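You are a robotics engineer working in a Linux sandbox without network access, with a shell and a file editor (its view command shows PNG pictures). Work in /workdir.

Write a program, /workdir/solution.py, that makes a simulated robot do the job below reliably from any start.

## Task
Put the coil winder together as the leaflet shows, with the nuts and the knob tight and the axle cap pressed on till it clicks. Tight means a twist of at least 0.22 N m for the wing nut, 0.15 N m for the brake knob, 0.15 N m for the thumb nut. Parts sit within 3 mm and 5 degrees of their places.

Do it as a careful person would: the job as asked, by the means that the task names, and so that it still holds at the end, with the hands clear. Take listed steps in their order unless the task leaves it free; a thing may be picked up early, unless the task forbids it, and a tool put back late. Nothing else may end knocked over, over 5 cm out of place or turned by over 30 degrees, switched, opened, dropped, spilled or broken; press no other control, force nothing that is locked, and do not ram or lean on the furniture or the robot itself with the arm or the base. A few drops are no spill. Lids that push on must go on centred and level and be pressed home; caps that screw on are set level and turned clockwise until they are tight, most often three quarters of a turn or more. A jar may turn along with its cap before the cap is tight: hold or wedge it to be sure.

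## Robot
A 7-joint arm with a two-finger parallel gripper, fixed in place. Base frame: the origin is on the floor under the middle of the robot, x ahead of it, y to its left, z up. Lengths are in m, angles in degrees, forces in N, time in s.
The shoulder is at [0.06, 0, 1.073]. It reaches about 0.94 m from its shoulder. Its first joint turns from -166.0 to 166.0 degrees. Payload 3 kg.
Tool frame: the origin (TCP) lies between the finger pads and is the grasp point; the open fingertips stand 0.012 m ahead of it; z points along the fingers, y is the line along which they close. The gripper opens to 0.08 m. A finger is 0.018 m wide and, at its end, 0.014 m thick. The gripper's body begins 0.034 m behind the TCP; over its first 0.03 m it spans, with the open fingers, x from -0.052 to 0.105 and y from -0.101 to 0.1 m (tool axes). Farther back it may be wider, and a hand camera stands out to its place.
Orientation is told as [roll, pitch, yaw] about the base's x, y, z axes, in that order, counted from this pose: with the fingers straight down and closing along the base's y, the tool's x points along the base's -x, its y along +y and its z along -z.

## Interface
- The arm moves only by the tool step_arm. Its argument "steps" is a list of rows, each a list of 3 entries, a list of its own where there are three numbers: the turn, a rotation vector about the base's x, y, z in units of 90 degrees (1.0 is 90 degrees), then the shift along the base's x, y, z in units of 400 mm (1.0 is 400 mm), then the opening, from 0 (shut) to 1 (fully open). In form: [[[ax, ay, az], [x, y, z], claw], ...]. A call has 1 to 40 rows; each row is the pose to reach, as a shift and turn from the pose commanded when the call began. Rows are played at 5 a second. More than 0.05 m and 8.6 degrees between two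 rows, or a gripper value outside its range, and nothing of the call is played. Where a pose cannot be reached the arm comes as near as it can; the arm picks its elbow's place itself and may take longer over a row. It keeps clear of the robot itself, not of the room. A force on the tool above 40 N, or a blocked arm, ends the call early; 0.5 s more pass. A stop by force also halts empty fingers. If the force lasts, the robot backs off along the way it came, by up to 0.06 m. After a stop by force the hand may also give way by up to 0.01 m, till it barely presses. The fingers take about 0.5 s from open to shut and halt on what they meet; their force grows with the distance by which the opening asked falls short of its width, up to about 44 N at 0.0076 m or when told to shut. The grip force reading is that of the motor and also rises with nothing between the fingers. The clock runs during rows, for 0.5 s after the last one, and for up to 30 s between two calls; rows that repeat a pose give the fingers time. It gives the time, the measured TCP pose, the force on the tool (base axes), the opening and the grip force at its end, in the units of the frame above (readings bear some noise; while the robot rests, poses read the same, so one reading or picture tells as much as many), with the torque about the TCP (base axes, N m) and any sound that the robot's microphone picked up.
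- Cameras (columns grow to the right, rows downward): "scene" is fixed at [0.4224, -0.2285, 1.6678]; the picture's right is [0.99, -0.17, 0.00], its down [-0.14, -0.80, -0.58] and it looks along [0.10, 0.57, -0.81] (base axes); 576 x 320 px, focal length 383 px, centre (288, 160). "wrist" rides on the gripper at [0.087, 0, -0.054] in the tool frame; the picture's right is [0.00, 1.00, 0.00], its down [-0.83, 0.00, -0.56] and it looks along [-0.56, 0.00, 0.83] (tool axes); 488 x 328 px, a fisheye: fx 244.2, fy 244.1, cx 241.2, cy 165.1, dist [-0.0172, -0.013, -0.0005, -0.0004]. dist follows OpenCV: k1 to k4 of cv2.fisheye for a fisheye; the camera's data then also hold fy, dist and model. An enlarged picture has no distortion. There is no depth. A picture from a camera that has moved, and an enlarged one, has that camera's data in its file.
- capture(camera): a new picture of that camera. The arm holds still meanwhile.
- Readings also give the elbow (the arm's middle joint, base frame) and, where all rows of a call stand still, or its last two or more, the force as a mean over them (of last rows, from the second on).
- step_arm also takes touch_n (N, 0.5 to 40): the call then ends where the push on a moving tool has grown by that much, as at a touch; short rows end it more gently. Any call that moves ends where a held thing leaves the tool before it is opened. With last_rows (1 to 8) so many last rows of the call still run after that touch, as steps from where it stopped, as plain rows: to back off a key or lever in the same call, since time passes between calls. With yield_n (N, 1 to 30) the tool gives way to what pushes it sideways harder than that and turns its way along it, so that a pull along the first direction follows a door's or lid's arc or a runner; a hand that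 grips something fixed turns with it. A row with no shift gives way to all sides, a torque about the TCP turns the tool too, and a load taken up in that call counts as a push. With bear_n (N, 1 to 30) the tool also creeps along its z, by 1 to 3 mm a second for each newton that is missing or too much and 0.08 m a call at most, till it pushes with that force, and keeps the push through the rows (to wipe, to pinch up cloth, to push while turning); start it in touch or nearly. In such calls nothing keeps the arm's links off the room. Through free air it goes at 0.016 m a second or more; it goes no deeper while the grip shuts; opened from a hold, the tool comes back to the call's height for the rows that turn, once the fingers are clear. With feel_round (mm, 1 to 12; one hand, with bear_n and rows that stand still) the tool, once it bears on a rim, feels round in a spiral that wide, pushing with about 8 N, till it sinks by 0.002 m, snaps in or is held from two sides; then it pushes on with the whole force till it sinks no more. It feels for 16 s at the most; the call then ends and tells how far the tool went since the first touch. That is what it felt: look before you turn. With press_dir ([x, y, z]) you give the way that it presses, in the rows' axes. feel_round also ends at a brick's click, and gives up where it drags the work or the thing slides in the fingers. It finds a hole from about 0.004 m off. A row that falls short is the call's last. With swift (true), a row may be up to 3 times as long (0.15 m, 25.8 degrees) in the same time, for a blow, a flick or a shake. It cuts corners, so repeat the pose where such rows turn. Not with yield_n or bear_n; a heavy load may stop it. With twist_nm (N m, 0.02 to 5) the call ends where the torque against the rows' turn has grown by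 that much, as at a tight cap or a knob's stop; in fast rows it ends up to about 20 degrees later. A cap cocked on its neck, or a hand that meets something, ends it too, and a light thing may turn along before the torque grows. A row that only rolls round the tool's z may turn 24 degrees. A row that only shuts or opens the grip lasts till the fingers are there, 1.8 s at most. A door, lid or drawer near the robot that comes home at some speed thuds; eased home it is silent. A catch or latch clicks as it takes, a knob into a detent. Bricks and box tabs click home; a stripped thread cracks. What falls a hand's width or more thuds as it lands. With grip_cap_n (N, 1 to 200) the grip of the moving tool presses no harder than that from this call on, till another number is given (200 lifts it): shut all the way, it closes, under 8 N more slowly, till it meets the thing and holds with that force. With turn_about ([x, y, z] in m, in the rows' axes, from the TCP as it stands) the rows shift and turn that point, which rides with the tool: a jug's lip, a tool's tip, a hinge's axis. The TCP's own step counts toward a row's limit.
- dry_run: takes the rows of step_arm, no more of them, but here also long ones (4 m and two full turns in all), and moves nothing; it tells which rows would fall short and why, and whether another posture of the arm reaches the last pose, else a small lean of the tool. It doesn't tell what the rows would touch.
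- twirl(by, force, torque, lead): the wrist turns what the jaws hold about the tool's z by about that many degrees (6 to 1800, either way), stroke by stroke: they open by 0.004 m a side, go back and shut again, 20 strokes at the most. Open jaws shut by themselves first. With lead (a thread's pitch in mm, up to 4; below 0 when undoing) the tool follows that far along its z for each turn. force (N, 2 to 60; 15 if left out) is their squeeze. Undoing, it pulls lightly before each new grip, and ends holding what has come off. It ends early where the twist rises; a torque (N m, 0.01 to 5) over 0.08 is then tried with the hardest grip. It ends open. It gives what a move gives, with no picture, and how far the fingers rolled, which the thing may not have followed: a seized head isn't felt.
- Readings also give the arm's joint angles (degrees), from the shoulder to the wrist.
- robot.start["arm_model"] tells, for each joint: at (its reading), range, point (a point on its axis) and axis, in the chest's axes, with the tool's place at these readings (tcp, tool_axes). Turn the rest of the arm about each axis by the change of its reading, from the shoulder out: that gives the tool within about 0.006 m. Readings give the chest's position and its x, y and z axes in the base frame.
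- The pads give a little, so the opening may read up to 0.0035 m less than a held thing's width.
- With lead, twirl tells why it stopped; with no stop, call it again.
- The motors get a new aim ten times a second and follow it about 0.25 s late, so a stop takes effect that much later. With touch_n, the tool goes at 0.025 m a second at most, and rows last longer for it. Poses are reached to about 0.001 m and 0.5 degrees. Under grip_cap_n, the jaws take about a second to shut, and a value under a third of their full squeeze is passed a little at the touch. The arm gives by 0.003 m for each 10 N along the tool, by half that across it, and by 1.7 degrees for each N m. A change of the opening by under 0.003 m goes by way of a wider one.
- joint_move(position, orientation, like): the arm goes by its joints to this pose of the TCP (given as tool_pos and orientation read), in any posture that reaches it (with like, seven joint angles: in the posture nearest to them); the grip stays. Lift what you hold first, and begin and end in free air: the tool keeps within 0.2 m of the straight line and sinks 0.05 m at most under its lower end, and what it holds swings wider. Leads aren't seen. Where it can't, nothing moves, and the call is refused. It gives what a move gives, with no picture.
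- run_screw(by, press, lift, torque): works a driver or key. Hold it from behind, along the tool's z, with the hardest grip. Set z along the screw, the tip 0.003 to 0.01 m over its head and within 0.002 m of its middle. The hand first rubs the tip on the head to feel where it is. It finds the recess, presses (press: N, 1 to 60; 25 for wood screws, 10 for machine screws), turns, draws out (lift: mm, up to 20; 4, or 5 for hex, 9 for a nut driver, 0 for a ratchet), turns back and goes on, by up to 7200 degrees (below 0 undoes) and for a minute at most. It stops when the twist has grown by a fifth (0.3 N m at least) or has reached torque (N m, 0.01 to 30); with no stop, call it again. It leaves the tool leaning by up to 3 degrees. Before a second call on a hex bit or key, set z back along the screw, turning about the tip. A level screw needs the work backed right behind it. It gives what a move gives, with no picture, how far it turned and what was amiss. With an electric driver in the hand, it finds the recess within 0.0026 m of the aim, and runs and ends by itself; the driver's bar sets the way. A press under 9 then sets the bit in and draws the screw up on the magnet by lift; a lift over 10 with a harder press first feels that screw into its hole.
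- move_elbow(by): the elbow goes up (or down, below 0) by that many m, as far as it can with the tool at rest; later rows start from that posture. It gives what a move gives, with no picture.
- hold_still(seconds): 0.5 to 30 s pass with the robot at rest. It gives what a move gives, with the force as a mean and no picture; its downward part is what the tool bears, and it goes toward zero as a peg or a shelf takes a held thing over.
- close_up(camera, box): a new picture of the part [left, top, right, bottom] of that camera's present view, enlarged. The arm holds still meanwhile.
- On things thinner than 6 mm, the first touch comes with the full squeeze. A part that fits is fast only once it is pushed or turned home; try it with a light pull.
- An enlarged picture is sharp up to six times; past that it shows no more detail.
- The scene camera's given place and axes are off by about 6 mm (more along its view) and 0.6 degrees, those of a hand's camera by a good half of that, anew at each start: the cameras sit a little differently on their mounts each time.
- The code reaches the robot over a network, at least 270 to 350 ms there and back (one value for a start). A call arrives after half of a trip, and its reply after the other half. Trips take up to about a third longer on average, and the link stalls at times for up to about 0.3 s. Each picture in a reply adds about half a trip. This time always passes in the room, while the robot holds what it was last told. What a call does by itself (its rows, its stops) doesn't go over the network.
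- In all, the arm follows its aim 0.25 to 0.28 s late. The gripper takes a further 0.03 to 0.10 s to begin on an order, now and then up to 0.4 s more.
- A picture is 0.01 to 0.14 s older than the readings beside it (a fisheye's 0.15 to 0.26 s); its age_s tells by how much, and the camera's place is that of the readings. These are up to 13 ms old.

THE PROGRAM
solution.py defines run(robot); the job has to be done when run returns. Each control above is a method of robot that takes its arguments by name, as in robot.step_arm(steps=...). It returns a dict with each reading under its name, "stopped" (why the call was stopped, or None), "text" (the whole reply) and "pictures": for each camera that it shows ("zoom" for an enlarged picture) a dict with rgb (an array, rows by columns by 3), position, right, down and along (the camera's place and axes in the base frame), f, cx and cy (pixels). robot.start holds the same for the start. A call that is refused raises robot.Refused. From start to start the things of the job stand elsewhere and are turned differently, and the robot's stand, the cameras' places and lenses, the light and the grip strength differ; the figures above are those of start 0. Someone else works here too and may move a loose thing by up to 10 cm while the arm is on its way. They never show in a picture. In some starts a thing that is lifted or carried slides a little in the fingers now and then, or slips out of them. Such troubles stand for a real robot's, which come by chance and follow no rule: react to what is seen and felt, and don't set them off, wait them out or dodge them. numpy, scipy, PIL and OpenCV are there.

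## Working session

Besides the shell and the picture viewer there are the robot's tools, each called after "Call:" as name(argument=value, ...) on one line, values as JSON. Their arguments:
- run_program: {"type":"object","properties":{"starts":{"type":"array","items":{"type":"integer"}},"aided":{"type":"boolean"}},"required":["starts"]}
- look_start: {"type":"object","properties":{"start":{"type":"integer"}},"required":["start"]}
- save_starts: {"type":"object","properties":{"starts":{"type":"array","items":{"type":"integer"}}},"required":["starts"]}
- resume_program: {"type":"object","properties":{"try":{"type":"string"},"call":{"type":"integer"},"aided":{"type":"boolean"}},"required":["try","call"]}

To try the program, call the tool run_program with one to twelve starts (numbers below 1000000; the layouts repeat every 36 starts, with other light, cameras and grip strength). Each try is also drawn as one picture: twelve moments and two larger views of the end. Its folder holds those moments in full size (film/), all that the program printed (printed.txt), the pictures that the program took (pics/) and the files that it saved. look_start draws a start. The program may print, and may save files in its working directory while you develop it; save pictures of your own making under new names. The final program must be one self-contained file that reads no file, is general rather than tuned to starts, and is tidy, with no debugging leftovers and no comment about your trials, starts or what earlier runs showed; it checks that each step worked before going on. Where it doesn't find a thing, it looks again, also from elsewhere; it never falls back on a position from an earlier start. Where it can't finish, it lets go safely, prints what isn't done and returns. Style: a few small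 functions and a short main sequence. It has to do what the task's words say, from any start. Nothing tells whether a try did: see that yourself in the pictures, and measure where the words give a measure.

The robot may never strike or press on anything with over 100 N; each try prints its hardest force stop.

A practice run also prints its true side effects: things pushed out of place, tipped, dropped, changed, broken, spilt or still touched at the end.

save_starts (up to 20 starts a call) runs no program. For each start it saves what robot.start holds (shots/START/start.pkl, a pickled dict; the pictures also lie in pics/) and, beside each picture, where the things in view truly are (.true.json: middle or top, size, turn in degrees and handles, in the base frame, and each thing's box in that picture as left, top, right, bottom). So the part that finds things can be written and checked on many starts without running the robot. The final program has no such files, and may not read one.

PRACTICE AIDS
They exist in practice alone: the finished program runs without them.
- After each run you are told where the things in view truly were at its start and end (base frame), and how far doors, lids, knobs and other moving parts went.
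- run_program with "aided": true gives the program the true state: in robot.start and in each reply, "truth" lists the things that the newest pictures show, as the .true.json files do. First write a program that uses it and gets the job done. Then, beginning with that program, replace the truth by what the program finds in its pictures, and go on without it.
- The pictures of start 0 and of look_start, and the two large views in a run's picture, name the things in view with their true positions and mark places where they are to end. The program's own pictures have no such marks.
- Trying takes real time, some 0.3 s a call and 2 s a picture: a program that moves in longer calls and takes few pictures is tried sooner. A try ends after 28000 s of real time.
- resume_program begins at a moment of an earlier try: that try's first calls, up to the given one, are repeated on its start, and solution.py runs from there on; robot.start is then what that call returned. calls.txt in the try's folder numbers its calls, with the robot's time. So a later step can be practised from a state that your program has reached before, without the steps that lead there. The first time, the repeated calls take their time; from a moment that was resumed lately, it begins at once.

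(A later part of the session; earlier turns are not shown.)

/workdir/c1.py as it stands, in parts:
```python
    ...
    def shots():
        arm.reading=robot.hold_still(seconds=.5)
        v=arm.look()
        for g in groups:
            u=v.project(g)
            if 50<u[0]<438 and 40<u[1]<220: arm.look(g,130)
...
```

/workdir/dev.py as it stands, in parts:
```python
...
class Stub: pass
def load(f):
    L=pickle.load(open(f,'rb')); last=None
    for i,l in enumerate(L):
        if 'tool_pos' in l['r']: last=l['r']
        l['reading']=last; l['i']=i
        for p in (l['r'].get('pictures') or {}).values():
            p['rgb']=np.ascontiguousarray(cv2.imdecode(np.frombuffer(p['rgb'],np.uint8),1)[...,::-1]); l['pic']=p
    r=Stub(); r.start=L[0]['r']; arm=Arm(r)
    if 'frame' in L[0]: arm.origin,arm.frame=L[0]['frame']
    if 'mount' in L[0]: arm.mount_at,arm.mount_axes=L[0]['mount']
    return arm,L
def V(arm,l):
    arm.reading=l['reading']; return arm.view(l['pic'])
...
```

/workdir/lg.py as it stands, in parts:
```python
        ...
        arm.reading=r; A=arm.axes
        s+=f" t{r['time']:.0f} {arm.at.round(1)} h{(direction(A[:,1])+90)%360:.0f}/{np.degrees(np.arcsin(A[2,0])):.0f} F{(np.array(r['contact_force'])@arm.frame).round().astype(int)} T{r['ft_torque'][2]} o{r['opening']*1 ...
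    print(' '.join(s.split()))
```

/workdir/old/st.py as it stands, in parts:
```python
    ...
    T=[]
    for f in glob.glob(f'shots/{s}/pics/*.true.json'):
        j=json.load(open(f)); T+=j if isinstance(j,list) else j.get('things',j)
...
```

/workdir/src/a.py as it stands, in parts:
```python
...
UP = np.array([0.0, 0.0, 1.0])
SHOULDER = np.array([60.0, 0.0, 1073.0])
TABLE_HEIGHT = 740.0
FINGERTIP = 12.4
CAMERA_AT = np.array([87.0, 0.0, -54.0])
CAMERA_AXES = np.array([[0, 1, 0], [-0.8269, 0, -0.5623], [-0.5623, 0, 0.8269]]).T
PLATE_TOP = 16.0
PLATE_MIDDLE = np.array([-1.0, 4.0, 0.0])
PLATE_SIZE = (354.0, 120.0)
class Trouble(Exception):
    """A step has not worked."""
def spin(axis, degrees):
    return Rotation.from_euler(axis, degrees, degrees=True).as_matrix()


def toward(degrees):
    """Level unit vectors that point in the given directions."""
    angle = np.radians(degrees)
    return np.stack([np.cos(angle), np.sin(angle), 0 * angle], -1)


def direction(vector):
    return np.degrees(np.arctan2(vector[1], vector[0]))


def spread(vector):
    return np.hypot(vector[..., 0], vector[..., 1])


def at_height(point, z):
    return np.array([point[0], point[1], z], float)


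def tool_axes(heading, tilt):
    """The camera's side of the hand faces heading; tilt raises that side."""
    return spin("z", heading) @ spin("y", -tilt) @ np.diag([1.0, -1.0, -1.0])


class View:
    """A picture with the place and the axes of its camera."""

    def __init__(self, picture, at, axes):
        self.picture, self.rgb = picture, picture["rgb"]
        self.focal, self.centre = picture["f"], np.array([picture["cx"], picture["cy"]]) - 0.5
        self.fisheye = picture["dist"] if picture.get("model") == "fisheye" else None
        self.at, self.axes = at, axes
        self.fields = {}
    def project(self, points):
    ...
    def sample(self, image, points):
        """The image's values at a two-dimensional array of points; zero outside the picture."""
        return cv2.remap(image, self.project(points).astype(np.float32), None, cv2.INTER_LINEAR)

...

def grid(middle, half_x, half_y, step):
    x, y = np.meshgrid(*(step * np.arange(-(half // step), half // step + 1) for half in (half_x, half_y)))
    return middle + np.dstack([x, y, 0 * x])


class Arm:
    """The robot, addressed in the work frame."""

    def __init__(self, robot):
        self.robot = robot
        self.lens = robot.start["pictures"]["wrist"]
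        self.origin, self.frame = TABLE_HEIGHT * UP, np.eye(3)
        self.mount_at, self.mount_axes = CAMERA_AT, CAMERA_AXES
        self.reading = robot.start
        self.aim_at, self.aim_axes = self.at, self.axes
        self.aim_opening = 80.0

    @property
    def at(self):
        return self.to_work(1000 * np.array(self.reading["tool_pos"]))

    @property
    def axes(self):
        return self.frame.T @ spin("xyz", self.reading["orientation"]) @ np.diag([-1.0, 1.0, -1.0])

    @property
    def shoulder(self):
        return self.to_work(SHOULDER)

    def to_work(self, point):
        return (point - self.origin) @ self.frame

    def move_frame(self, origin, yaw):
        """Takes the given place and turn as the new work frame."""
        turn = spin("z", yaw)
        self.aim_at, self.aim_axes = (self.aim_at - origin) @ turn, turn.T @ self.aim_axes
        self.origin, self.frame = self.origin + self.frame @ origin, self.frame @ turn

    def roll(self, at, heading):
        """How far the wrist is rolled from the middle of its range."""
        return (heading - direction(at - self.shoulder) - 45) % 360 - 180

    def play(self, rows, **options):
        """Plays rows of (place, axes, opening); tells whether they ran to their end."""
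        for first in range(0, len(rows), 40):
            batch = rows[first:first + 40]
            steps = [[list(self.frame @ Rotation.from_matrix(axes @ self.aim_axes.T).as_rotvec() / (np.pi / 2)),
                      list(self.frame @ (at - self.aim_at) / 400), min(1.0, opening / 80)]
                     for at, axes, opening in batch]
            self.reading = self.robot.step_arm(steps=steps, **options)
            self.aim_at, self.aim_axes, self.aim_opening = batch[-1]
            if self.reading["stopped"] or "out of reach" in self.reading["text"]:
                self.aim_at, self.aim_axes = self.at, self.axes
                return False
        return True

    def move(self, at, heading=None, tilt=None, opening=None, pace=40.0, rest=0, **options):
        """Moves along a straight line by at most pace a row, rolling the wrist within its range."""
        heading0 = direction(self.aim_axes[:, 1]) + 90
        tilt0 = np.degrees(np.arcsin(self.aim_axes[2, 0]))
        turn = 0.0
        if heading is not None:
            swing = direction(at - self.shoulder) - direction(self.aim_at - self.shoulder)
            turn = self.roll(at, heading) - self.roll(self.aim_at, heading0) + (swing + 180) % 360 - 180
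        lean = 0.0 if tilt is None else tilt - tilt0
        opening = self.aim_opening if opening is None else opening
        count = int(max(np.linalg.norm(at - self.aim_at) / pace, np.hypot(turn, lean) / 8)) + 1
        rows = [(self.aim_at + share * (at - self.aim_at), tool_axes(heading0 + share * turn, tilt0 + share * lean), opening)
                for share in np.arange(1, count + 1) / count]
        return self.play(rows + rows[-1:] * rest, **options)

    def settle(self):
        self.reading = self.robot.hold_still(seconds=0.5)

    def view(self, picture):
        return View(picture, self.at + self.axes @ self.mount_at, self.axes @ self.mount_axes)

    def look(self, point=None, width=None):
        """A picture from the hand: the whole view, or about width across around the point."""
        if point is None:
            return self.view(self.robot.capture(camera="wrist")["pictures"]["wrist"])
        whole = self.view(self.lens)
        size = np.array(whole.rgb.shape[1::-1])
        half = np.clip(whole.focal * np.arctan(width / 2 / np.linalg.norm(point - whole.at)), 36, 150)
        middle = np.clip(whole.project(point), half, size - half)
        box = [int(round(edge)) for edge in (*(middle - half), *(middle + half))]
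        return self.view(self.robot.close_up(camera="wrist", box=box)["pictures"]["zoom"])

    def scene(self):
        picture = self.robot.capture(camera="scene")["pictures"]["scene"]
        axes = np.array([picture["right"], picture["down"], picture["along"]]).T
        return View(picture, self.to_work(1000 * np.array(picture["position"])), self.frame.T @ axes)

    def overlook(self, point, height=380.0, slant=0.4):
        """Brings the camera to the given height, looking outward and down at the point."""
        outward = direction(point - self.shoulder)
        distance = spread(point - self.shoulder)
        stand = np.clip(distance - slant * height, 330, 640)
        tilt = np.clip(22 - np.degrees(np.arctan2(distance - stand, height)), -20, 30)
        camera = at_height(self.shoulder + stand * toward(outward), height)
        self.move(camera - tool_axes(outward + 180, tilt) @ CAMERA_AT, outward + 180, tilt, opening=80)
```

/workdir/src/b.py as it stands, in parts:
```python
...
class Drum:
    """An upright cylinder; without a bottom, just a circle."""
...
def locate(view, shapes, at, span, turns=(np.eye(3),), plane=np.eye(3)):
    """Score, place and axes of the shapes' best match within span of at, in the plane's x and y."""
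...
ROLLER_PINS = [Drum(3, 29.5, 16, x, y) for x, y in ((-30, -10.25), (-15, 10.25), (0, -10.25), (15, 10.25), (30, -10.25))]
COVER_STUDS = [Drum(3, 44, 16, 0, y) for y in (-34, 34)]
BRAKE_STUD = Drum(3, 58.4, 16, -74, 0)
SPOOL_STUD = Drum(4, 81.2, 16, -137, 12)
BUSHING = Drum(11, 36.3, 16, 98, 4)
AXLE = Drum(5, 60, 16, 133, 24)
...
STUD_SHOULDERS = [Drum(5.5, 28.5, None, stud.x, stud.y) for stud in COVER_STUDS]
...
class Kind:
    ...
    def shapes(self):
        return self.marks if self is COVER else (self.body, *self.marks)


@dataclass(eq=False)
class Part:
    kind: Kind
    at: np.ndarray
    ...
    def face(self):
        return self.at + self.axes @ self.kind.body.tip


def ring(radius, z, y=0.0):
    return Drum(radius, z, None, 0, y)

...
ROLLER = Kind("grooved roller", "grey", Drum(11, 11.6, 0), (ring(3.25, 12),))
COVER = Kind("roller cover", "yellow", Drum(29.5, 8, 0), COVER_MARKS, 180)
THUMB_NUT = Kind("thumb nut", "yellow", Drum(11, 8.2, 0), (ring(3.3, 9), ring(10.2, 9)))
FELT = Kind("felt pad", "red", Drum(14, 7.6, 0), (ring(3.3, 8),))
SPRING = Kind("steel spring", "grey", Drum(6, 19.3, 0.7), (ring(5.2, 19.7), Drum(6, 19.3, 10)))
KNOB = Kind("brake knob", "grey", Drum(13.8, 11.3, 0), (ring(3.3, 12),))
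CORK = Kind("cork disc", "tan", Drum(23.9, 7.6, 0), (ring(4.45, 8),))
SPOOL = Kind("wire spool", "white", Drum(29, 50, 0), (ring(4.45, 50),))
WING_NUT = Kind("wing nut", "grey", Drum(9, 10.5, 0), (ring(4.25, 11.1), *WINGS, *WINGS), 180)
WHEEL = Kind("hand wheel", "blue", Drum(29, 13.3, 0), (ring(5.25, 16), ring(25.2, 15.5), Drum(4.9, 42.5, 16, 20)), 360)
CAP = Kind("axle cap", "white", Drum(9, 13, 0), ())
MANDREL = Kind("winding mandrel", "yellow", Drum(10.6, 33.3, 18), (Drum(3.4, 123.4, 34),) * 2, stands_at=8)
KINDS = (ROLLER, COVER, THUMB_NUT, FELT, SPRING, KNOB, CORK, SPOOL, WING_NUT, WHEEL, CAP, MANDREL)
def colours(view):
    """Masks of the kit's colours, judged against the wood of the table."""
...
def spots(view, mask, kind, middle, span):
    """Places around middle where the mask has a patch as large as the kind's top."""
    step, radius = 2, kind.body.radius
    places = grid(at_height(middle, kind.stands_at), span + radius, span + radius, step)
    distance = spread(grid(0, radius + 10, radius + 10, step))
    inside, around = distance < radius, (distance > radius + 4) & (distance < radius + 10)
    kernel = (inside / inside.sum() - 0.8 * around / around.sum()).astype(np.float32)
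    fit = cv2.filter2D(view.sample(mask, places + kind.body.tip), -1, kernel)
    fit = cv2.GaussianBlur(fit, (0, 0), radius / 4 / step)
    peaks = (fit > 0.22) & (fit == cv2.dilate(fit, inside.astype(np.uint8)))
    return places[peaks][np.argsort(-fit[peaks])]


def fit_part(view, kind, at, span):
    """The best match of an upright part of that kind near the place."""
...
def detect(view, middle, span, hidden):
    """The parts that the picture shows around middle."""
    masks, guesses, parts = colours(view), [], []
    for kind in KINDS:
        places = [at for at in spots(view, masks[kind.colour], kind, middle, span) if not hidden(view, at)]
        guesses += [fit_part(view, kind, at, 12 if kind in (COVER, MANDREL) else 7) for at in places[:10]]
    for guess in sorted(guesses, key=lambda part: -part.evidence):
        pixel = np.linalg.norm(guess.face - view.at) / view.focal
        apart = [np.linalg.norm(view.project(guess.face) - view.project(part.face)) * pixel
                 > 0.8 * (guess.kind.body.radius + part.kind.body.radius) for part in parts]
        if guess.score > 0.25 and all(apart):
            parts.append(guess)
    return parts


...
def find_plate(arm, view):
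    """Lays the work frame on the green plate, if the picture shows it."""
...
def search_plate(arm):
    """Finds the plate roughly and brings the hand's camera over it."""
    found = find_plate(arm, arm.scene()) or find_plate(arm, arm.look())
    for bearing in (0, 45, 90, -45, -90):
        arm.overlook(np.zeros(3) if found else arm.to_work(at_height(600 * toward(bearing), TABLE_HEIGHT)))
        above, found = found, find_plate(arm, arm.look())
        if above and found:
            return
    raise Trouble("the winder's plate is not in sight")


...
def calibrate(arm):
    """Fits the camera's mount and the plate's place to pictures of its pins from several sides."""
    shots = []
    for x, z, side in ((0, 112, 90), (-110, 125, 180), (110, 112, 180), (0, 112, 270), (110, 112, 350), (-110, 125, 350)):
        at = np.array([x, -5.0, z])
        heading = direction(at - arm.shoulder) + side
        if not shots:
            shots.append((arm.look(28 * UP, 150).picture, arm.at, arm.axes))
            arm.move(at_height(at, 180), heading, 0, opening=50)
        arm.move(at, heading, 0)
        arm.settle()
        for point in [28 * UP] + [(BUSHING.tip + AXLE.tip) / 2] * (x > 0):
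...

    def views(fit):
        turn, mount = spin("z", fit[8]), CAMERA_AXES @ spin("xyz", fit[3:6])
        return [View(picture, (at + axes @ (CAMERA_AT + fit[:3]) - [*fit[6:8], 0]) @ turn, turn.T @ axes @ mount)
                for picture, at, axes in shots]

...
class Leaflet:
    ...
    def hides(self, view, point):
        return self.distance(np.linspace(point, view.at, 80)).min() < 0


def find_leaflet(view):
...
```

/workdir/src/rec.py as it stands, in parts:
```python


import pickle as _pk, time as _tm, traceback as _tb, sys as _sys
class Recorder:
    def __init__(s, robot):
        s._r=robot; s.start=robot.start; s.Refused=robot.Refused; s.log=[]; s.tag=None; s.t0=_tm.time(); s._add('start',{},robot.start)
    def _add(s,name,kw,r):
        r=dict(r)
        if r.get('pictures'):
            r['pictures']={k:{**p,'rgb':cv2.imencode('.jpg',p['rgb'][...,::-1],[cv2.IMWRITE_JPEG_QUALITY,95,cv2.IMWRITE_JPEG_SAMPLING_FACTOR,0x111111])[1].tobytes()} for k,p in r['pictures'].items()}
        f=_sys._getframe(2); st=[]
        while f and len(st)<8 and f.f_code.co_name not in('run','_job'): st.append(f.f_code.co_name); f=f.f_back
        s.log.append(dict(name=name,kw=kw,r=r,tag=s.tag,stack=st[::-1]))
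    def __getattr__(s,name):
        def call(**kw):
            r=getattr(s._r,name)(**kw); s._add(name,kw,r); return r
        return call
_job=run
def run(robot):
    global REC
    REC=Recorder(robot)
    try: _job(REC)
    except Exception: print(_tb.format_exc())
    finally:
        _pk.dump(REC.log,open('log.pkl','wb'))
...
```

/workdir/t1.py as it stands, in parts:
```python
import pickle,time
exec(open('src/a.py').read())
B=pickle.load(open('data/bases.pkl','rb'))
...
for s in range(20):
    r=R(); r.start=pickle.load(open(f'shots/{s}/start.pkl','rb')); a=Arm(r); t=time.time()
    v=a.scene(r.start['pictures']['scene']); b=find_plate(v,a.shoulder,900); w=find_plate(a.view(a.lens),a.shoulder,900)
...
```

Call:
run_program(starts=[4], aided=true)

```text
start 4: the program ran to its end; ended at 336 s after 162 calls; force stops 0; side effects: none; picture: runs/015_start4/film.png
truly, at the start (base frame, m): cork disc middle [0.777, -0.267, 0.744], turned 117.0 degrees; wire spool middle [0.408, 0.043, 0.765], turned 149.0 degrees; felt pad middle [0.673, 0.029, 0.744], turned -115.0 degrees; felt pad middle [0.472, -0.267, 0.744], turned 116.0 degrees; steel spring middle [0.684, 0.173, 0.75], turned 115.0 degrees; grooved roller middle [0.542, -0.19, 0.746], turned -64.0 degrees; grooved roller middle [0.476, 0.088, 0.746], turned -174.0 degrees; grooved roller middle [0.372, -0.064, 0.746], turned 104.0 degrees; grooved roller middle [0.678, -0.194, 0.746], turned 53.0 degrees; grooved roller middle [0.343, 0.369, 0.746], turned 164.0 degrees; roller cover middle [0.423, -0.356, 0.744], turned -34.0 degrees; hand wheel middle [0.443, -0.165, 0.762], turned -38.0 degrees; winding mandrel middle [0.551, 0.3, 0.81], turned -94.0 degrees; wing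 nut middle [0.393, 0.171, 0.75], turned 166.0 degrees; brake knob middle [0.552, 0.42, 0.746], turned 16.0 degrees; thumb nut middle [0.369, 0.285, 0.744], turned -114.0 degrees
truly, at the end (base frame, m): cork disc middle [0.777, -0.267, 0.744], turned 117.0 degrees; wire spool middle [0.408, 0.043, 0.765], turned 149.0 degrees; felt pad middle [0.673, 0.029, 0.744], turned -115.0 degrees; felt pad middle [0.472, -0.267, 0.744], turned 116.0 degrees; steel spring middle [0.684, 0.173, 0.75], turned 115.0 degrees; grooved roller middle [0.542, -0.19, 0.746], turned -64.0 degrees; grooved roller middle [0.476, 0.088, 0.746], turned -174.0 degrees; grooved roller middle [0.372, -0.064, 0.746], turned 104.0 degrees; grooved roller middle [0.343, 0.369, 0.746], turned 164.0 degrees; roller cover middle [0.423, -0.356, 0.744], turned -34.0 degrees; hand wheel middle [0.443, -0.165, 0.762], turned -38.0 degrees; winding mandrel middle [0.552, 0.301, 0.81], turned -92.0 degrees; wing nut middle [0.393, 0.171, 0.75], turned 166.0 degrees; brake knob middle [0.552, 0.42, 0.746], turned 16.0 degrees; thumb nut middle [0.369, 0.285, 0.744], turned -114.0 degrees; thumb nut middle [0.541, -0.294, 0.744], turned 42.0 degrees
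calibration [ 2.93 -0.73 -3.26  0.02  0.49  0.25 -1.23 -2.02  0.02] 87 [0.09 0.25 1.22]
frame [577.98  48.23 740.  ] -89.98
(-20, 0) free; (-30, 0) -45.1; (-40, 0) -45.1; (-50, 0) -44.9; (-60, 0) free; (-40, 15) -44.9; (-40, -15) -45.1; (-40, -30) free; (-28, 30) free; (-28, 55) free; (-36, 55) free; (-28, -55) free; (-20, 85) free; (0, 95) free; (0, 108) free; (0, 40) -34.2; (20, 85) free; (28, 55) free; (40, 25) free; (40, 0) -83.5; (60, 0) -76.2; (75, 0) -61.0; (90, 0) -51.5; (102, 0) free; (115, 0) -84.9; (125, 0) -84.6; (90, 16) free; (90, 24) free; (90, -16) free; (90, -24) free; (40, -30) free; (20, -85) free; (0, -95) -34.8; (0, -108) free; ## calls 163 sim 335.6 real 244
```

```bash
cd /workdir; python3 - <<'E'
s=open('src/a.py').read()
a=s.index('def tool_axes'); b=s.index('class View')
s=s[:a]+'''def grid(middle, half_x, half_y, step):
    x, y = np.meshgrid(*(step * np.arange(-(half // step), half // step + 1) for half in (half_x, half_y)))
    return middle + np.dstack([x, y, 0 * x])


@dataclass(eq=False)
class Pose:
    """A pose of the tool: the camera's side of the hand faces heading, and tilt raises that side."""
    at: np.ndarray
    heading: float
    tilt: float = 0.0

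    @property
    def axes(self):
        ahead, side, tilt = toward(self.heading), toward(self.heading - 90), np.radians(self.tilt)
        return np.array([np.cos(tilt) * ahead + np.sin(tilt) * UP, side, np.sin(tilt) * ahead - np.cos(tilt) * UP]).T

    def raised(self, by):
        return replace(self, at=self.at + by * UP)

    def level(self, z):
        return replace(self, at=at_height(self.at, z))


'''+s[b:]
s=s[:s.rindex('def grid')]+'''class Arm:
    """The robot, addressed in the work frame."""

    def __init__(self, robot):
        self.robot = robot
        self.lens = robot.capture(camera="wrist")["pictures"]["wrist"]
        self.origin, self.frame = TABLE_HEIGHT * UP, np.eye(3)
        self.mount_at, self.mount_axes = CAMERA_AT, CAMERA_AXES
        self.reading = robot.hold_still(seconds=0.5)
        self.aim_at, self.aim_axes, self.aim_opening = self.at, self.axes, 80.0
        self.adrift = True
        self.held = None

    @property
    def at(self):
        return self.to_work(1000 * np.array(self.reading["tool_pos"]))

    @property
    def axes(self):
        return self.frame.T @ spin("xyz", self.reading["orientation"]) @ FINGERS_DOWN

    @property
    def aim(self):
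        return Pose(self.aim_at, direction(self.aim_axes[:, 1]) + 90, np.degrees(np.arcsin(self.aim_axes[2, 0])))

    @property
    def opening(self):
        return 1000 * self.reading["opening"]

    @property
    def shoulder(self):
        return self.to_work(SHOULDER)

    def to_work(self, point):
        return (point - self.origin) @ self.frame

    def move_frame(self, origin, yaw):
        """Takes the given place and turn as the new work frame."""
        turn = spin("z", yaw)
        self.aim_at, self.aim_axes = (self.aim_at - origin) @ turn, turn.T @ self.aim_axes
        self.origin, self.frame = self.origin + self.frame @ origin, self.frame @ turn

    def bearing(self, point):
        return direction(point - self.shoulder)

    def roll(self, pose):
        """How far the wrist is rolled from the middle of its range."""
        return (pose.heading - self.bearing(pose.at) - 45) % 360 - 180

    def reaches(self, pose):
        along = pose.axes[:, 2]
        wrist = pose.at - 207 * along - self.shoulder
        stretch = np.hypot(np.linalg.norm(np.cross(wrist, along)) - 88, wrist @ along)
        return 205 < stretch < 712 and abs(self.roll(pose)) <= ROLL_RANGE

    def path(self, start, end, pace=40.0):
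        """Poses along a straight line, with the wrist rolling within its range."""
        swing = (self.bearing(end.at) - self.bearing(start.at) + 180) % 360 - 180
        shift, turn, lean = end.at - start.at, self.roll(end) - self.roll(start) + swing, end.tilt - start.tilt
        count = int(max(np.linalg.norm(shift) / pace, np.hypot(turn, lean) / 8)) + 1
        return [Pose(start.at + share * shift, start.heading + share * turn, start.tilt + share * lean)
                for share in np.arange(1, count + 1) / count]

    def play(self, poses, **options):
        """Goes through the poses, one a row; tells whether it came to their end."""
        for first in range(0, len(poses), 40):
            batch, start = poses[first:first + 40], self.aim_at
            steps = [[list(self.frame @ Rotation.from_matrix(pose.axes @ self.aim_axes.T).as_rotvec() / (np.pi / 2)),
                      list(self.frame @ (pose.at - start) / 400), min(1.0, self.aim_opening / 80)] for pose in batch]
            self.reading = self.robot.step_arm(steps=steps, **options)
            self.aim_at, self.aim_axes = batch[-1].at, batch[-1].axes
            reason = self.reading["stopped"] or ""
            if "row's line" in reason:
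                line = self.aim_at - start
                self.aim_at = start + line * ((self.at - start) @ line) / max(line @ line, 1e-9)
                return False
            if reason or "out of reach" in self.reading["text"] or "bear_n" in options:
                self.aim_at, self.aim_axes, self.adrift = self.at, self.axes, True
                if "left the tool" in reason:
                    raise Trouble("it slipped out of the fingers")
                return False
        return True

    def move(self, pose, pace=40.0):
        if not self.play(self.path(self.aim, pose, pace)):
            raise Trouble(f"the arm did not get through: {self.reading['stopped'] or 'out of reach'}")

    def feel(self, pose, pace, force=5):
        """Moves till the pose is reached or something is touched; gives the way that is left."""
        self.play(self.path(self.aim, pose, pace) + [pose], touch_n=force)
        return np.linalg.norm(self.aim_at - pose.at)

    def fingers(self, opening, force=200):
        self.aim_opening = opening
        self.play([self.aim] * 2, grip_cap_n=force)

    def anchor(self):
        """After a stop the robot's own aim is known only roughly; this sets it anew."""
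        aim = self.aim
        turn = Rotation.from_matrix(self.frame @ aim.axes @ FINGERS_DOWN).as_euler("xyz", degrees=True)
        self.reading = self.robot.joint_move(position=list((self.origin + self.frame @ aim.at) / 1000), orientation=list(turn))
        self.aim_axes, self.adrift = aim.axes, False

    def settle(self):
        self.reading = self.robot.hold_still(seconds=0.5)

    def view(self, picture):
        return View(picture, self.at + self.axes @ self.mount_at, self.axes @ self.mount_axes)

    def look(self, point=None, width=None):
        """A picture from the resting hand: the whole view, or about width across around the point."""
        self.settle()
        if point is None:
            return self.view(self.robot.capture(camera="wrist")["pictures"]["wrist"])
        whole = self.view(self.lens)
        size = np.array(whole.rgb.shape[1::-1])
        half = np.clip(whole.focal * np.arctan(width / 2 / np.linalg.norm(point - whole.at)), 36, 150)
        middle = np.clip(whole.project(point), half, size - half)
        box = [int(round(edge)) for edge in (*(middle - half), *(middle + half))]
        return self.view(self.robot.close_up(camera="wrist", box=box)["pictures"]["zoom"])

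    def scene(self):
        picture = self.robot.capture(camera="scene")["pictures"]["scene"]
        axes = np.array([picture["right"], picture["down"], picture["along"]]).T
        return View(picture, self.to_work(1000 * np.array(picture["position"])), self.frame.T @ axes)

    def outlook(self, point, height=380.0, slant=0.4):
        """The pose from which the camera, at the given height, looks outward and down at the point."""
        outward, distance = self.bearing(point), spread(point - self.shoulder)
        stand = np.clip(distance - slant * height, 300, 640)
        tilt = np.clip(22 - np.degrees(np.arctan2(distance - stand, height)), -20, 30)
        pose = Pose(at_height(self.shoulder + stand * toward(outward), height), outward + 180, tilt)
        return replace(pose, at=pose.at - pose.axes @ CAMERA_AT)
'''
s=s.replace("FINGERTIP = 12.4\n","FINGERTIP = 12.4\nFINGERS_DOWN = np.diag([-1.0, 1.0, -1.0])\nROLL_RANGE = 150\n")
open('src/a.py','w').write(s)

s=open('src/b.py').read()
s=s.replace("arm.overlook(np.zeros(3) if found else arm.to_work(at_height(600 * toward(bearing), TABLE_HEIGHT)))","arm.move(arm.outlook(np.zeros(3) if found else arm.to_work(at_height(600 * toward(bearing), TABLE_HEIGHT))))")
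a=s.index("    shots = []\n"); b=s.index("    def views(fit)")
s=s[:a]+'''    shots = [(arm.look(28 * UP, 150).picture, arm.at, arm.axes)]
    for x, z, side in ((0, 150, 90), (-110, 150, 180), (110, 115, 180), (0, 115, 270), (110, 115, 350), (-110, 150, 350)):
        at = np.array([x, -5.0, z])
        arm.move(Pose(at, arm.bearing(at) + side))
        for point in [28 * UP] + [(BUSHING.tip + AXLE.tip) / 2] * (x > 0):
            shots.append((arm.look(point, 125).picture, arm.at, arm.axes))

'''+s[b:]
s=s.replace("12 if kind in (COVER, MANDREL) else 7","{COVER: 20, MANDREL: 12}.get(kind, 7)").replace("(fit > 0.22)","(fit > 0.16)")
open('src/b.py','w').write(s)
E
cat > src/c.py <<'E'


def hand_balls(opening):
    """Rows of x, y, z and radius of balls that fill the hand, in the tool's frame."""
    gap = opening / 2
    fingers = [(x, s * (gap + y), FINGERTIP - 2, 2) for s in (-1, 1) for x in (-7, -2.3, 2.3, 7) for y in (2, 7, 12)]
    fingers += [(x, s * (gap + r), z, r) for s in (-1, 1) for x, z, r in ((-2, 2, 8), (2, 2, 8), (0, -8, 11), (0, -24, 14))]
    body = [(x, y, -44, 10) for x in (-11, 11) for y in np.linspace(-93, 93, 17)] + [(0, 0, -44, 10)]
    body += [(0, y, -76, 28) for y in np.linspace(-76, 76, 7)]
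    body += [(x, y, z, 9) for x in (-32, -45) for y in (-12, 0, 12) for z in (-53, -75)]
    camera = [(94, 0, -68, 23), (100, -9, -53, 8), (100, 9, -53, 8), (108, 0, -85, 18), (55, 0, -88, 13)]
    wrist = [(0, 0, -140, 55), (0, 0, -190, 60), (0, 0, -250, 60)]
    return np.array(fingers + body + camera + wrist)


def blocks_of(part):
    """Rows of x, y, yaw, half length, half width, rounding and top of blocks that enclose the part."""
    yaw = direction(part.axes[:, 0])
    own = {COVER: [(0, 29.5, 43, 0, 8)], WING_NUT: [(0, 0, 0, 9, 11), (0, 19, 0, 2, 20)],
           WHEEL: [(0, 0, 0, 29, 16), (20, 0, 0, 5, 44)], MANDREL: [(0, 0, 0, 28, 33), (0, 0, 0, 3.5, 124)]}
    return [(*(part.at + x * toward(yaw))[:2], yaw, length, width, rounding, part.at[2] + top) for x, length, width, rounding, top
            in own.get(part.kind, [(0, 0, 0, part.kind.body.radius, part.kind.body.top + 0.5)])]


PLATE_BLOCKS = [(*PLATE_MIDDLE[:2], 0, PLATE_SIZE[0] / 2, PLATE_SIZE[1] / 2, 0, PLATE_TOP), (*PLATE_MIDDLE[:2], 0, 202, 13, 0, 8)]
POSTS = [*ROLLER_PINS, *COVER_STUDS, *STUD_SHOULDERS, BRAKE_STUD, SPOOL_STUD, BUSHING, AXLE, replace(AXLE, radius=13, top=36)]


def block_distance(points, blocks):
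    x, y, yaw, length, width, rounding, top = np.array(blocks, np.float32).T
    flat = (points[..., :1] - x + 1j * (points[..., 1:2] - y)) * np.exp(-1j * np.radians(yaw))
    beyond = np.abs(flat.real) - length, np.abs(flat.imag) - width
    side = np.hypot(*np.maximum(beyond, 0)) + np.minimum(np.maximum(*beyond), 0) - rounding
    return np.maximum(side, points[..., 2:] - top).min(-1)


class Bench:
    """What is known to stand on the table, and the ways around it."""

    def __init__(self, arm, leaflet):
        self.arm, self.leaflet = arm, leaflet
        self.loose, self.fitted = [], []

    def blocks(self, wary=False):
        """With wary, tall loose things count as if they might have been moved."""
        loose = [block for part in self.loose for block in blocks_of(part)]
        if wary:
            loose = [(*block[:5], block[5] + 100 * (block[6] > 40), block[6]) for block in loose]
        return (loose + PLATE_BLOCKS + [(post.x, post.y, 0, 0, 0, post.radius, post.top) for post in POSTS]
                + [block for part in self.fitted for block in blocks_of(part)] + [(*self.arm.shoulder[:2], 0, 0, 0, 110, 600)])

    def clearance(self, poses, balls, wary=False):
        """How far the balls stay from everything at each of the poses."""
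        blocks, gaps = self.blocks(wary), []
        for pose in poses:
            points = pose.at + balls[:, :3] @ pose.axes.T
            table = np.where(balls[:, 2] < -20, points[:, 2], np.inf)
            gaps.append((np.min([block_distance(points, blocks), self.leaflet.distance(points) - 4, table], 0) - balls[:, 3]).min())
        return np.array(gaps)

    def travel(self, goal):
        """Goes up, across and down to the goal, no higher than it takes to pass everything."""
        arm, start = self.arm, self.arm.aim
        balls = hand_balls(max(arm.opening, arm.aim_opening))
        if arm.held:
            balls = np.vstack([balls, arm.held.balls()])
        detour = [replace(pose, at=np.minimum(pose.at, [np.inf, -10, np.inf])) for pose in (start, goal)]
        for z in np.arange(max(start.at[2], goal.at[2]), 420, 8):
            for stops in ([start, goal], [start, *detour, goal]):
                legs = [(a.level(z), b.level(z)) for a, b in zip(stops, stops[1:])]
                gaps = self.clearance([pose for leg in legs for pose in arm.path(*leg, pace=12)], balls, wary=True)
                if gaps.min() > np.clip(min(gaps[0], gaps[-1]) - 1, 1, 8):
                    if z > start.at[2] + 1:
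                        arm.move(start.level(z), 25)
                    if arm.adrift:
                        arm.anchor()
                    for _, stop in legs:
                        arm.move(stop)
                    if z > goal.at[2] + 1:
                        self.descend(goal, balls)
                    return
        raise Trouble("there is no free way")

    def descend(self, goal, balls):
        """Goes down briskly as far as nothing can be in the way, and from there by feel."""
        levels = [goal.level(z) for z in np.arange(goal.at[2], self.arm.aim_at[2], 10)]
        free = [pose for pose, gap in zip(levels, self.clearance(levels, balls, wary=True)) if gap > 5]
        if free:
            self.arm.move(free[0], 30)
        if self.arm.aim_at[2] > goal.at[2] + 1 and self.arm.feel(goal, 5) > 2:
            raise Trouble("something is in the way")

    def hidden(self, view, point):
        return self.leaflet.hides(view, point) or block_distance(at_height(point, -20), PLATE_BLOCKS) < 3

    def scan(self, middle, slant=0.4):
        """Looks at the table around middle and notes what stands there."""
        self.travel(self.arm.outlook(at_height(middle, 0), slant=slant))
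        view = self.arm.look(at_height(middle, 0), 310)
        wood = colours(view)["wood"]
        known = [part for part in self.loose if view.sample(wood, part.rim()[None]).mean() < 0.8]
        self.loose = []
        for part in sorted(known + detect(view, middle, 220, self.hidden), key=lambda part: -part.evidence):
            if all(spread(part.at - other.at) > 0.8 * (part.kind.extent + other.kind.extent) for other in self.loose):
                self.loose.append(part)

    def survey(self, slant=0.4):
        for row, y in enumerate((-170, 10, 190)):
            for x in (-460, -230, 0, 230, 460)[::(-1) ** row]:
                self.scan(np.array([x, y, 0.0]), slant)

    def find(self, kind):
        for slant in (0.1, 0.7, None):
            parts = [part for part in self.loose if part.kind is kind]
            if parts:
                return max(parts, key=lambda part: part.evidence)
            if slant:
                self.survey(slant)
        raise Trouble("it is nowhere to be seen")

    def free_spot(self, near):
        """A roomy place on the table by the plate, well within reach."""
        places = grid(np.array([0.0, -70, 0]), 340, 130, 10).reshape(-1, 3)
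        places = places[np.abs(spread(places - self.arm.shoulder) - 560) < 170]
        room = np.minimum(block_distance(places - 200 * UP, self.blocks()), block_distance(places + 50 * UP, [b for b in self.blocks() if b[6] > 100] ) - 50)
        return places[np.argmax(np.minimum(room, 70) - 0.02 * spread(places - near))]
E
python3 - <<'E'
s=open('/workdir/src/b.py').read()
s=s.replace('''        return self.marks if self is COVER else (self.body, *self.marks)
''','''        return self.marks if self is COVER else (self.body, *self.marks)

    @property
    def extent(self):
        return {COVER: 50, WING_NUT: 21, MANDREL: 28}.get(self, self.body.radius)
''')
s=s.replace('''        return self.at + self.axes @ self.kind.body.tip
''','''        return self.at + self.axes @ self.kind.body.tip

    def rim(self):
        return self.face + 0.8 * self.kind.body.radius * toward(np.arange(0.0, 360, 15)) @ self.axes.T
''')
open('/workdir/src/b.py','w').write(s)
E
cat > src/d.py <<'E'


@dataclass(frozen=True)
class Hold:
    """A way to grip a part: the fingertips stand at height over its foot and x off its axis."""
    width: float
    height: float
    force: float = 20
    every: int = 10
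    x: float = 0.0


HOLDS = {
    ROLLER: [Hold(22, 5)], COVER: [Hold(59, 1.5, 30, 180)], THUMB_NUT: [Hold(22, 2.5)], FELT: [Hold(28, 1.5)],
    SPRING: [Hold(12, 6, 10)], KNOB: [Hold(28, 2.5)], CORK: [Hold(48, 1.5)], SPOOL: [Hold(58, 34, 30)],
    WING_NUT: [Hold(18, 4, 20, 180), Hold(42, 6)], WHEEL: [Hold(58, 2.5, 30, 180), Hold(58, 2, 30), Hold(10, 24, 30, x=20)],
    CAP: [Hold(18, 4, 30)], MANDREL: [Hold(7, 100, 30)],
}


@dataclass(eq=False)
class Held:
    """A part in the fingers, with its place and axes in the tool's frame."""
    kind: Kind
    at: np.ndarray
    axes: np.ndarray
    tilt: float

    def balls(self):
        rim = [self.at + self.axes @ (share * self.kind.extent * toward(turn))
               for turn in np.arange(0.0, 360, 30) for share in (0.4, 1)]
        return np.c_[rim, np.full(len(rim), 2.0)]

    def pose(self, foot, heading):
        """The pose of the tool that brings the part's foot to the place."""
        pose = Pose(foot, heading, self.tilt)
        return replace(pose, at=foot - pose.axes @ self.at)


def best_pose(bench, poses, opening, least):
    """Of the reachable poses with at least that much room, a roomy one that takes little turning."""
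    arm = bench.arm
    poses = [pose for pose in poses if arm.reaches(pose) and arm.reaches(pose.raised(120))]
    gaps = bench.clearance(poses, hand_balls(opening))
    wide = bench.clearance(poses, hand_balls(opening + 24)[:24]) if poses else gaps
    body = bench.clearance(poses, hand_balls(opening)[32:])
    merits = [min(gap, 6) + 0.2 * min(side, 6) + 0.15 * min(back, 25) - 0.005 * abs(arm.roll(pose) - arm.roll(arm.aim))
              - 0.1 * abs(pose.tilt) if gap > least else -np.inf for pose, gap, side, back in zip(poses, gaps, wide, body)]
    return poses[np.argmax(merits)] if poses and max(merits) > -np.inf else None


def plan_grasp(bench, part):
    """The hold, the pose and the opening for taking the part, upright if that can be done."""
    yaw = direction(part.axes[:, 0]) + 90 * (part.kind is COVER)
    for tilts in ((0,), (-8, 8), (-15, 15), (22,), (30,), (38,), (46,), (55,)):
        for hold in HOLDS[part.kind]:
            tip = part.at + part.axes @ [hold.x, 0, hold.height]
            poses = [Pose(tip + UP * (toward(abs(tilt)) @ [FINGERTIP, 9, 0]), yaw + turn, tilt)
                     for tilt in tilts for turn in range(0, 360, hold.every)]
            for slack in (14, 8):
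                pose = best_pose(bench, poses, hold.width + slack, 2.5)
                if pose:
                    return hold, pose, hold.width + slack
    raise Trouble("the fingers cannot get at it")


def sight_held(arm):
    """Corrects where the part sits in the fingers from a picture; gives the size of the correction."""
    held = arm.held
    view = arm.look(arm.at + arm.axes @ (held.at + held.axes @ held.kind.body.tip), 2 * held.kind.body.radius + 30)
    expected = arm.at + arm.axes @ held.at
    shapes = (held.kind.body, Drum(4, 6, 0.5)) if held.kind is MANDREL else held.kind.shapes
    score, at, _ = locate(view, shapes, expected, 9, [arm.axes @ held.axes])
    held.at = (at - arm.at) @ arm.axes
    note("held", held.kind.name, score, (at - expected) @ arm.axes, arm.opening, at=at, axes=arm.axes @ held.axes, kind=held.kind)  #DEV
    return np.linalg.norm(at - expected)


def grip(bench, part, hold, pose):
    """Goes down around the part and shuts the fingers on it."""
    arm = bench.arm
    if arm.feel(pose, 5) > 2:
        raise Trouble("the fingers met something on the way down")
    arm.fingers(0, hold.force)
    if not min(hold.width, 2 * part.kind.body.radius) - 4.5 < arm.opening < hold.width + 3:
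        raise Trouble("the fingers did not get hold of it")
    bench.loose = [other for other in bench.loose if other is not part]
    at = (part.at - arm.at) @ arm.axes
    arm.held = Held(part.kind, at * [1, hold.x != 0, 1], arm.axes.T @ part.axes, pose.tilt)


def pick(bench, part):
    """Takes the part from the table; tells whether it is held the way it is fitted."""
    arm, kind = bench.arm, part.kind
    hold, pose, arm.aim_opening = plan_grasp(bench, part)
    hover = max(105, pose.at[2] + 70)
    bench.travel(pose.level(hover))
    view = arm.look(part.face + 30 * UP * (kind is MANDREL), 2 * kind.extent + 60)
    seen = fit_part(view, kind, part.at, 8)
    note("hover", kind.name, seen.score, seen.at - part.at, pose.heading % 360, pose.tilt, at=seen.at, axes=seen.axes, kind=kind)  #DEV
    if seen.score < 0.25 or view.sample(colours(view)[kind.colour], seen.rim()[None]).mean() < 0.4:
        bench.loose.remove(part)
        raise Trouble("it is not where it was seen")
    part.at, part.axes = seen.at, seen.axes
    hold, pose, arm.aim_opening = plan_grasp(bench, part)
    bench.travel(pose.level(hover))
    grip(bench, part, hold, pose)
    sight_held(arm)
    arm.move(pose.raised(25), 8)
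    return hold is HOLDS[kind][0] and (pose.tilt == 0 or kind is MANDREL)


def let_go(arm, rise=45):
    arm.held = None
    arm.fingers(arm.opening + 8)
    arm.move(arm.aim.raised(rise), 12)


def put_down(bench):
    """Stands the held part on a free place of the table."""
    arm, held = bench.arm, bench.arm.held
    spot = bench.free_spot(arm.at)
    pose = best_pose(bench, [held.pose(spot, heading) for heading in range(0, 360, 10)], arm.opening + 8, 2)
    if not pose:
        raise Trouble("there is no room to put it down")
    bench.travel(pose.raised(30))
    arm.feel(pose.raised(6), 5)
    arm.feel(pose.raised(-4), 1, 3)
    part = Part(held.kind, spot, spin("z", direction(pose.axes @ held.axes[:, 0])), evidence=100)
    let_go(arm)
    bench.loose.append(part)
    return part


def fetch(bench, kind):
    """Takes a part of that kind; one that is awkward to reach is first put down nearer."""
    part = bench.find(kind)
    for _ in range(3):
        if pick(bench, part):
            return
        part = put_down(bench)
    raise Trouble("it cannot be gripped squarely")


def foot_height(arm):
    return (arm.at + arm.axes @ arm.held.at)[2]


def free_arc(bench, step):
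    """The longest run of headings through which the hand can turn a nut, lowest first."""
    hold = HOLDS[step.kind][0]
    at = at_height(step.post.tip, step.seat + hold.height + FINGERTIP)
    headings = bench.arm.bearing(at) + 225 + np.arange(-140, 141, 5)
    free = bench.clearance([Pose(at, heading) for heading in headings], hand_balls(2 * step.kind.extent + 10)[32:]) > 4
    runs = [run[1:] for run in np.split(np.r_[0, headings], np.flatnonzero(~free) + 1)]
    run = max(runs, key=len)
    if len(run) < 19:
        raise Trouble("there is no room to turn it")
    return run[0], run[-1]


def set_on(bench, step):
    """Carries the held part to its post and finds the post with its hole."""
    arm, held = bench.arm, bench.arm.held
    if step.torque:
        headings = [free_arc(bench, step)[1]]
    elif step.kind.period:
        headings = np.arange(0, 360, step.kind.period) - direction(Pose(UP, 0).axes @ held.axes[:, 0])
    else:
        headings = range(0, 360, 10)
    pose = best_pose(bench, [held.pose(at_height(step.post.tip, step.release), h) for h in headings], arm.opening + 8, -3)
    if not pose:
        raise Trouble("there is no room for the hand at its place")
    bench.travel(held.pose(step.post.tip + 14 * UP, pose.heading))
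    sight_held(arm)
    top = held.pose(step.post.tip, pose.heading)
    arm.feel(top.raised(3), 2)
    note("aim", arm.at + arm.axes @ held.at - step.post.tip, pose.heading % 360)  #DEV
    arm.feel(top.raised(-4.5), 1)
    note("depth", step.post.top - foot_height(arm))  #DEV
    if foot_height(arm) > step.post.top - 2.5:
        arm.play([arm.aim] * 2, bear_n=8, feel_round=4)
        note("felt", step.post.top - foot_height(arm), arm.at - top.at, (arm.reading["stopped"] or "")[:90])  #DEV
        if not step.torque and foot_height(arm) > step.post.top - 2.5:
            arm.move(top.raised(10), 5)
            raise Trouble("it does not go on")


def slide_down(bench, step):
    arm = bench.arm
    way = foot_height(arm) - step.release
    if way > 6:
        arm.feel(arm.aim.raised(4 - way), 4)
    if foot_height(arm) > step.release + 0.7:
        arm.feel(arm.aim.raised(step.release - foot_height(arm)), 1.5)


def press_home(bench, step):
    arm = bench.arm
    arm.fingers(0)
    for force in (12, 18, 26):
        arm.feel(arm.aim.raised(-14), 1, force)
        note("press", force, foot_height(arm), arm.reading.get("heard"))  #DEV
        if arm.reading.get("heard"):
            return
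    raise Trouble("it does not click")


def turn_by(arm, degrees, pitch, **options):
    """Rolls the hand clockwise, going down with the thread."""
    start, count = arm.aim, int(abs(degrees) / 20) + 1
    turns = np.arange(1, count + 1) * degrees / count
    return arm.play([Pose(start.at - UP * pitch * turn / 360, start.heading - turn) for turn in turns], **options)


def screw_down(bench, step):
    """Runs a nut down stroke by stroke and tightens it."""
    arm, kind = bench.arm, step.kind
    low, high = free_arc(bench, step)
    stroke = high - low if kind is not WING_NUT else 180 if high - low >= 180 else 90
    turned = 0.0

    def left():
        return (arm.aim.heading - low + 30) % 360 - 30

    def regrip(by, force):
        arm.fingers(2 * kind.extent + 10)
        turn_by(arm, -by, 0)
        arm.fingers(0, force)

    for count in range(40):
        before = left()
        free = turn_by(arm, before, step.pitch, twist_nm=0.12)
        turned += before - left()
        if count == 0:
            down = arm.aim
            arm.move(down.raised(2), 1)
            note("pull", arm.reading["contact_force"][2], arm.at - down.at)  #DEV
            arm.move(down, 1)
        if not free:
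            note("stop", turned, arm.at - step.post.tip, (arm.reading["stopped"] or "")[:60])  #DEV
            break
        if turned > 3300:
            raise Trouble("it turns without getting tight")
        regrip(stroke, 20)
    arm.fingers(0)
    seq = []  #DEV
    for _ in range(40):
        if left() < 0:
            regrip(stroke, 200)
        turn_by(arm, 3, step.pitch)
        seq.append(arm.reading["ft_torque"][2])  #DEV
        if arm.reading["ft_torque"][2] > step.torque + 0.12:
            note("torque", *seq)  #DEV
            return
    note("torque", *seq)  #DEV
    raise Trouble("it does not get tight")


@dataclass(frozen=True)
class Step:
    """A part goes on a post; its foot is let go at the height release and ends at seat."""
    kind: Kind
    post: Drum
    seat: float
    release: float
    finish: object = slide_down
    torque: float = 0.0
    pitch: float = 1.0


STEPS = [
    *(Step(ROLLER, pin, 16, 24.5) for pin in ROLLER_PINS),
    Step(COVER, Drum(0, 44), 29, 31),
    *(Step(THUMB_NUT, stud, 37, 37, screw_down, 0.15) for stud in COVER_STUDS),
    Step(FELT, BRAKE_STUD, 16, 19),
    Step(FELT, BRAKE_STUD, 24, 25),
    Step(SPRING, BRAKE_STUD, 32, 33),
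    Step(KNOB, BRAKE_STUD, 52, 52, screw_down, 0.15),
    Step(CORK, SPOOL_STUD, 16, 39),
    Step(SPOOL, SPOOL_STUD, 24, 24.5),
    Step(WING_NUT, SPOOL_STUD, 74, 74, screw_down, 0.22, 1.25),
    Step(WHEEL, AXLE, 36, 36.5),
    Step(CAP, AXLE, 52, 52, press_home),
    Step(MANDREL, BUSHING, 18, 18.5),
]


def inspect(bench, step):
    """The part as it is seen on its post, or None."""
    arm = bench.arm
    seat = at_height(step.post.tip, step.seat)
    view = arm.look(seat + step.kind.body.tip, 2 * step.kind.extent + 60)
    part = fit_part(view, step.kind, seat, 3)
    note("check", step.kind.name, part.score, part.at - seat, direction(part.axes[:, 0]), at=part.at, axes=part.axes, kind=step.kind)  #DEV
    return part


def recover(bench):
    """Frees the hand after a mishap and looks at the place where it happened."""
    arm, place = bench.arm, bench.arm.at
    if arm.held and arm.opening > 3:
        put_down(bench)
    else:
        let_go(arm, 20)
    bench.scan(place)


def carry_out(bench, step):
    arm = bench.arm
    for _ in range(5):
        try:
            fetch(bench, step.kind)
            set_on(bench, step)
            step.finish(bench, step)
            let_go(arm, 60)
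            bench.fitted.append(inspect(bench, step))
            return
        except Trouble as trouble:
            print(f"{step.kind.name}: {trouble}")
            note("TROUBLE", step.kind.name, str(trouble), arm.at)  #DEV
            recover(bench)
    raise Trouble(f"the {step.kind.name} could not be fitted")


def explore(arm):
    search_plate(arm)
    calibrate(arm)
    arm.move(arm.outlook(np.zeros(3)))
    bench = Bench(arm, find_leaflet(arm.look()))
    REC.log[0].update(frame=(arm.origin, arm.frame), mount=(arm.mount_at, arm.mount_axes))  #DEV
    bench.survey()
    note("survey", len(bench.loose), *[f"{p.kind.name}:{p.score:.2f}" for p in bench.loose if p.score < .38])  #DEV
    return bench


def run(robot):
    arm, steps = Arm(robot), list(STEPS)
    try:
        bench = explore(arm)
        while steps:
            carry_out(bench, steps[0])
            steps.pop(0)
    except (Trouble, robot.Refused) as trouble:
        print(f"Stopped: {trouble}. Not done: {', '.join(step.kind.name for step in steps)}.")
    arm.play(arm.path(arm.aim, arm.aim.level(max(240, arm.at[2]))))
E
cat >> src/rec.py <<'E'
def note(*a,**kw):
    t=' '.join(x if isinstance(x,str) else str(np.round(x,2 if np.ndim(x)==0 else 1)) if x is not None else '-' for x in a)
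    t=' '.join(t.split())
    if 'kind' in kw: kw['kind']=kw['kind'].name
    REC.log[-1].setdefault('notes',[]).append((t,kw))
E
cat > mk.sh <<'E'
cat src/[a-e].py src/rec.py > solution.py; python3 -c "import ast;ast.parse(open('solution.py').read())"; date
E
cat > t7.py <<'E'
exec(open('dev.py').read())
import json
K={k.name:k for k in KINDS}
for s in range(20):
    S=pickle.load(open(f'shots/{s}/start.pkl','rb')); r=Stub(); r.capture=lambda camera:S; r.hold_still=lambda seconds:S; arm=Arm(r)
    find_plate(arm,arm.scene()); lf=find_leaflet(arm.scene()); b=Bench(arm,lf); T={}
    for f in glob.glob(f'shots/{s}/pics/*.true.json'):
        j=json.load(open(f))
        for t in (j if isinstance(j,list) else j['things']): T[(t['name'],*t['centre'])]=t
    if os.path.exists(f'data/k{s}.pkl'):
        a2,L=load(f'data/k{s}.pkl'); arm.origin,arm.frame=a2.origin,a2.frame; b.leaflet=find_leaflet(V(a2,[l for l in L if l['name']=='capture'][0]))
    b.loose=[Part(K[t['name']],at_height(arm.to_work(1000*np.array(t['centre'])),K[t['name']].stands_at),spin('z',t['yaw']-direction(arm.frame[:,0]))) for t in T.values()]
    o=[];t0=time.time()
    for p in sorted(b.loose,key=lambda p:KINDS.index(p.kind)):
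        try:
            h,po,op=plan_grasp(b,p)
            if po.tilt or h is not HOLDS[p.kind][0]: o.append(f'{p.kind.name} r{spread(p.at-arm.shoulder):.0f} t{po.tilt} h{HOLDS[p.kind].index(h)}')
        except Trouble: o.append(f'FAIL {p.kind.name} {p.at.round()} r{spread(p.at-arm.shoulder):.0f}')
        b.loose.remove(p)
    print(s,o,round(time.time()-t0,1))
E
sed -i "s/r=Stub(); r.start=L\[0\]\['r'\]; arm=Arm(r)/r=Stub(); r.capture=lambda camera:L[0]['r']; r.hold_still=lambda seconds:L[0]['r']; arm=Arm(r)/" dev.py
python3 t7.py; sh mk.sh
```

```text
0 ['felt pad r791 t-8 h0', 'wing nut r819 t-15 h0', 'hand wheel r880 t30 h2'] 0.2
1 ['grooved roller r805 t-15 h0', 'brake knob r707 t8 h0'] 0.2
2 ['winding mandrel r830 t-15 h0'] 0.2
3 ['hand wheel r608 t0 h1'] 0.2
4 [] 0.2
5 ['FAIL cork disc [252. 224.   0.] r821'] 0.2
6 [] 0.2
7 ['FAIL roller cover [342. 178.   0.] r823', 'steel spring r688 t8 h0'] 0.2
8 [] 0.2
9 ['winding mandrel r792 t-8 h0'] 0.2
10 ['grooved roller r289 t8 h0'] 0.2
11 [] 0.2
12 [] 0.2
13 ['grooved roller r793 t-8 h0', 'grooved roller r808 t-8 h0', 'FAIL roller cover [ 146. -104.    0.] r583', 'winding mandrel r887 t30 h0'] 0.2
14 ['steel spring r800 t-8 h0'] 0.2
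15 ['steel spring r857 t30 h0', 'wing nut r717 t0 h1'] 0.2
16 ['cork disc r801 t-8 h0'] 0.2
17 ['thumb nut r801 t-8 h0', 'wing nut r796 t-8 h0'] 0.2
18 ['cork disc r801 t-8 h0', 'hand wheel r833 t-15 h0'] 0.2
19 ['felt pad r851 t22 h0'] 0.2
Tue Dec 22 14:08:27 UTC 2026
```

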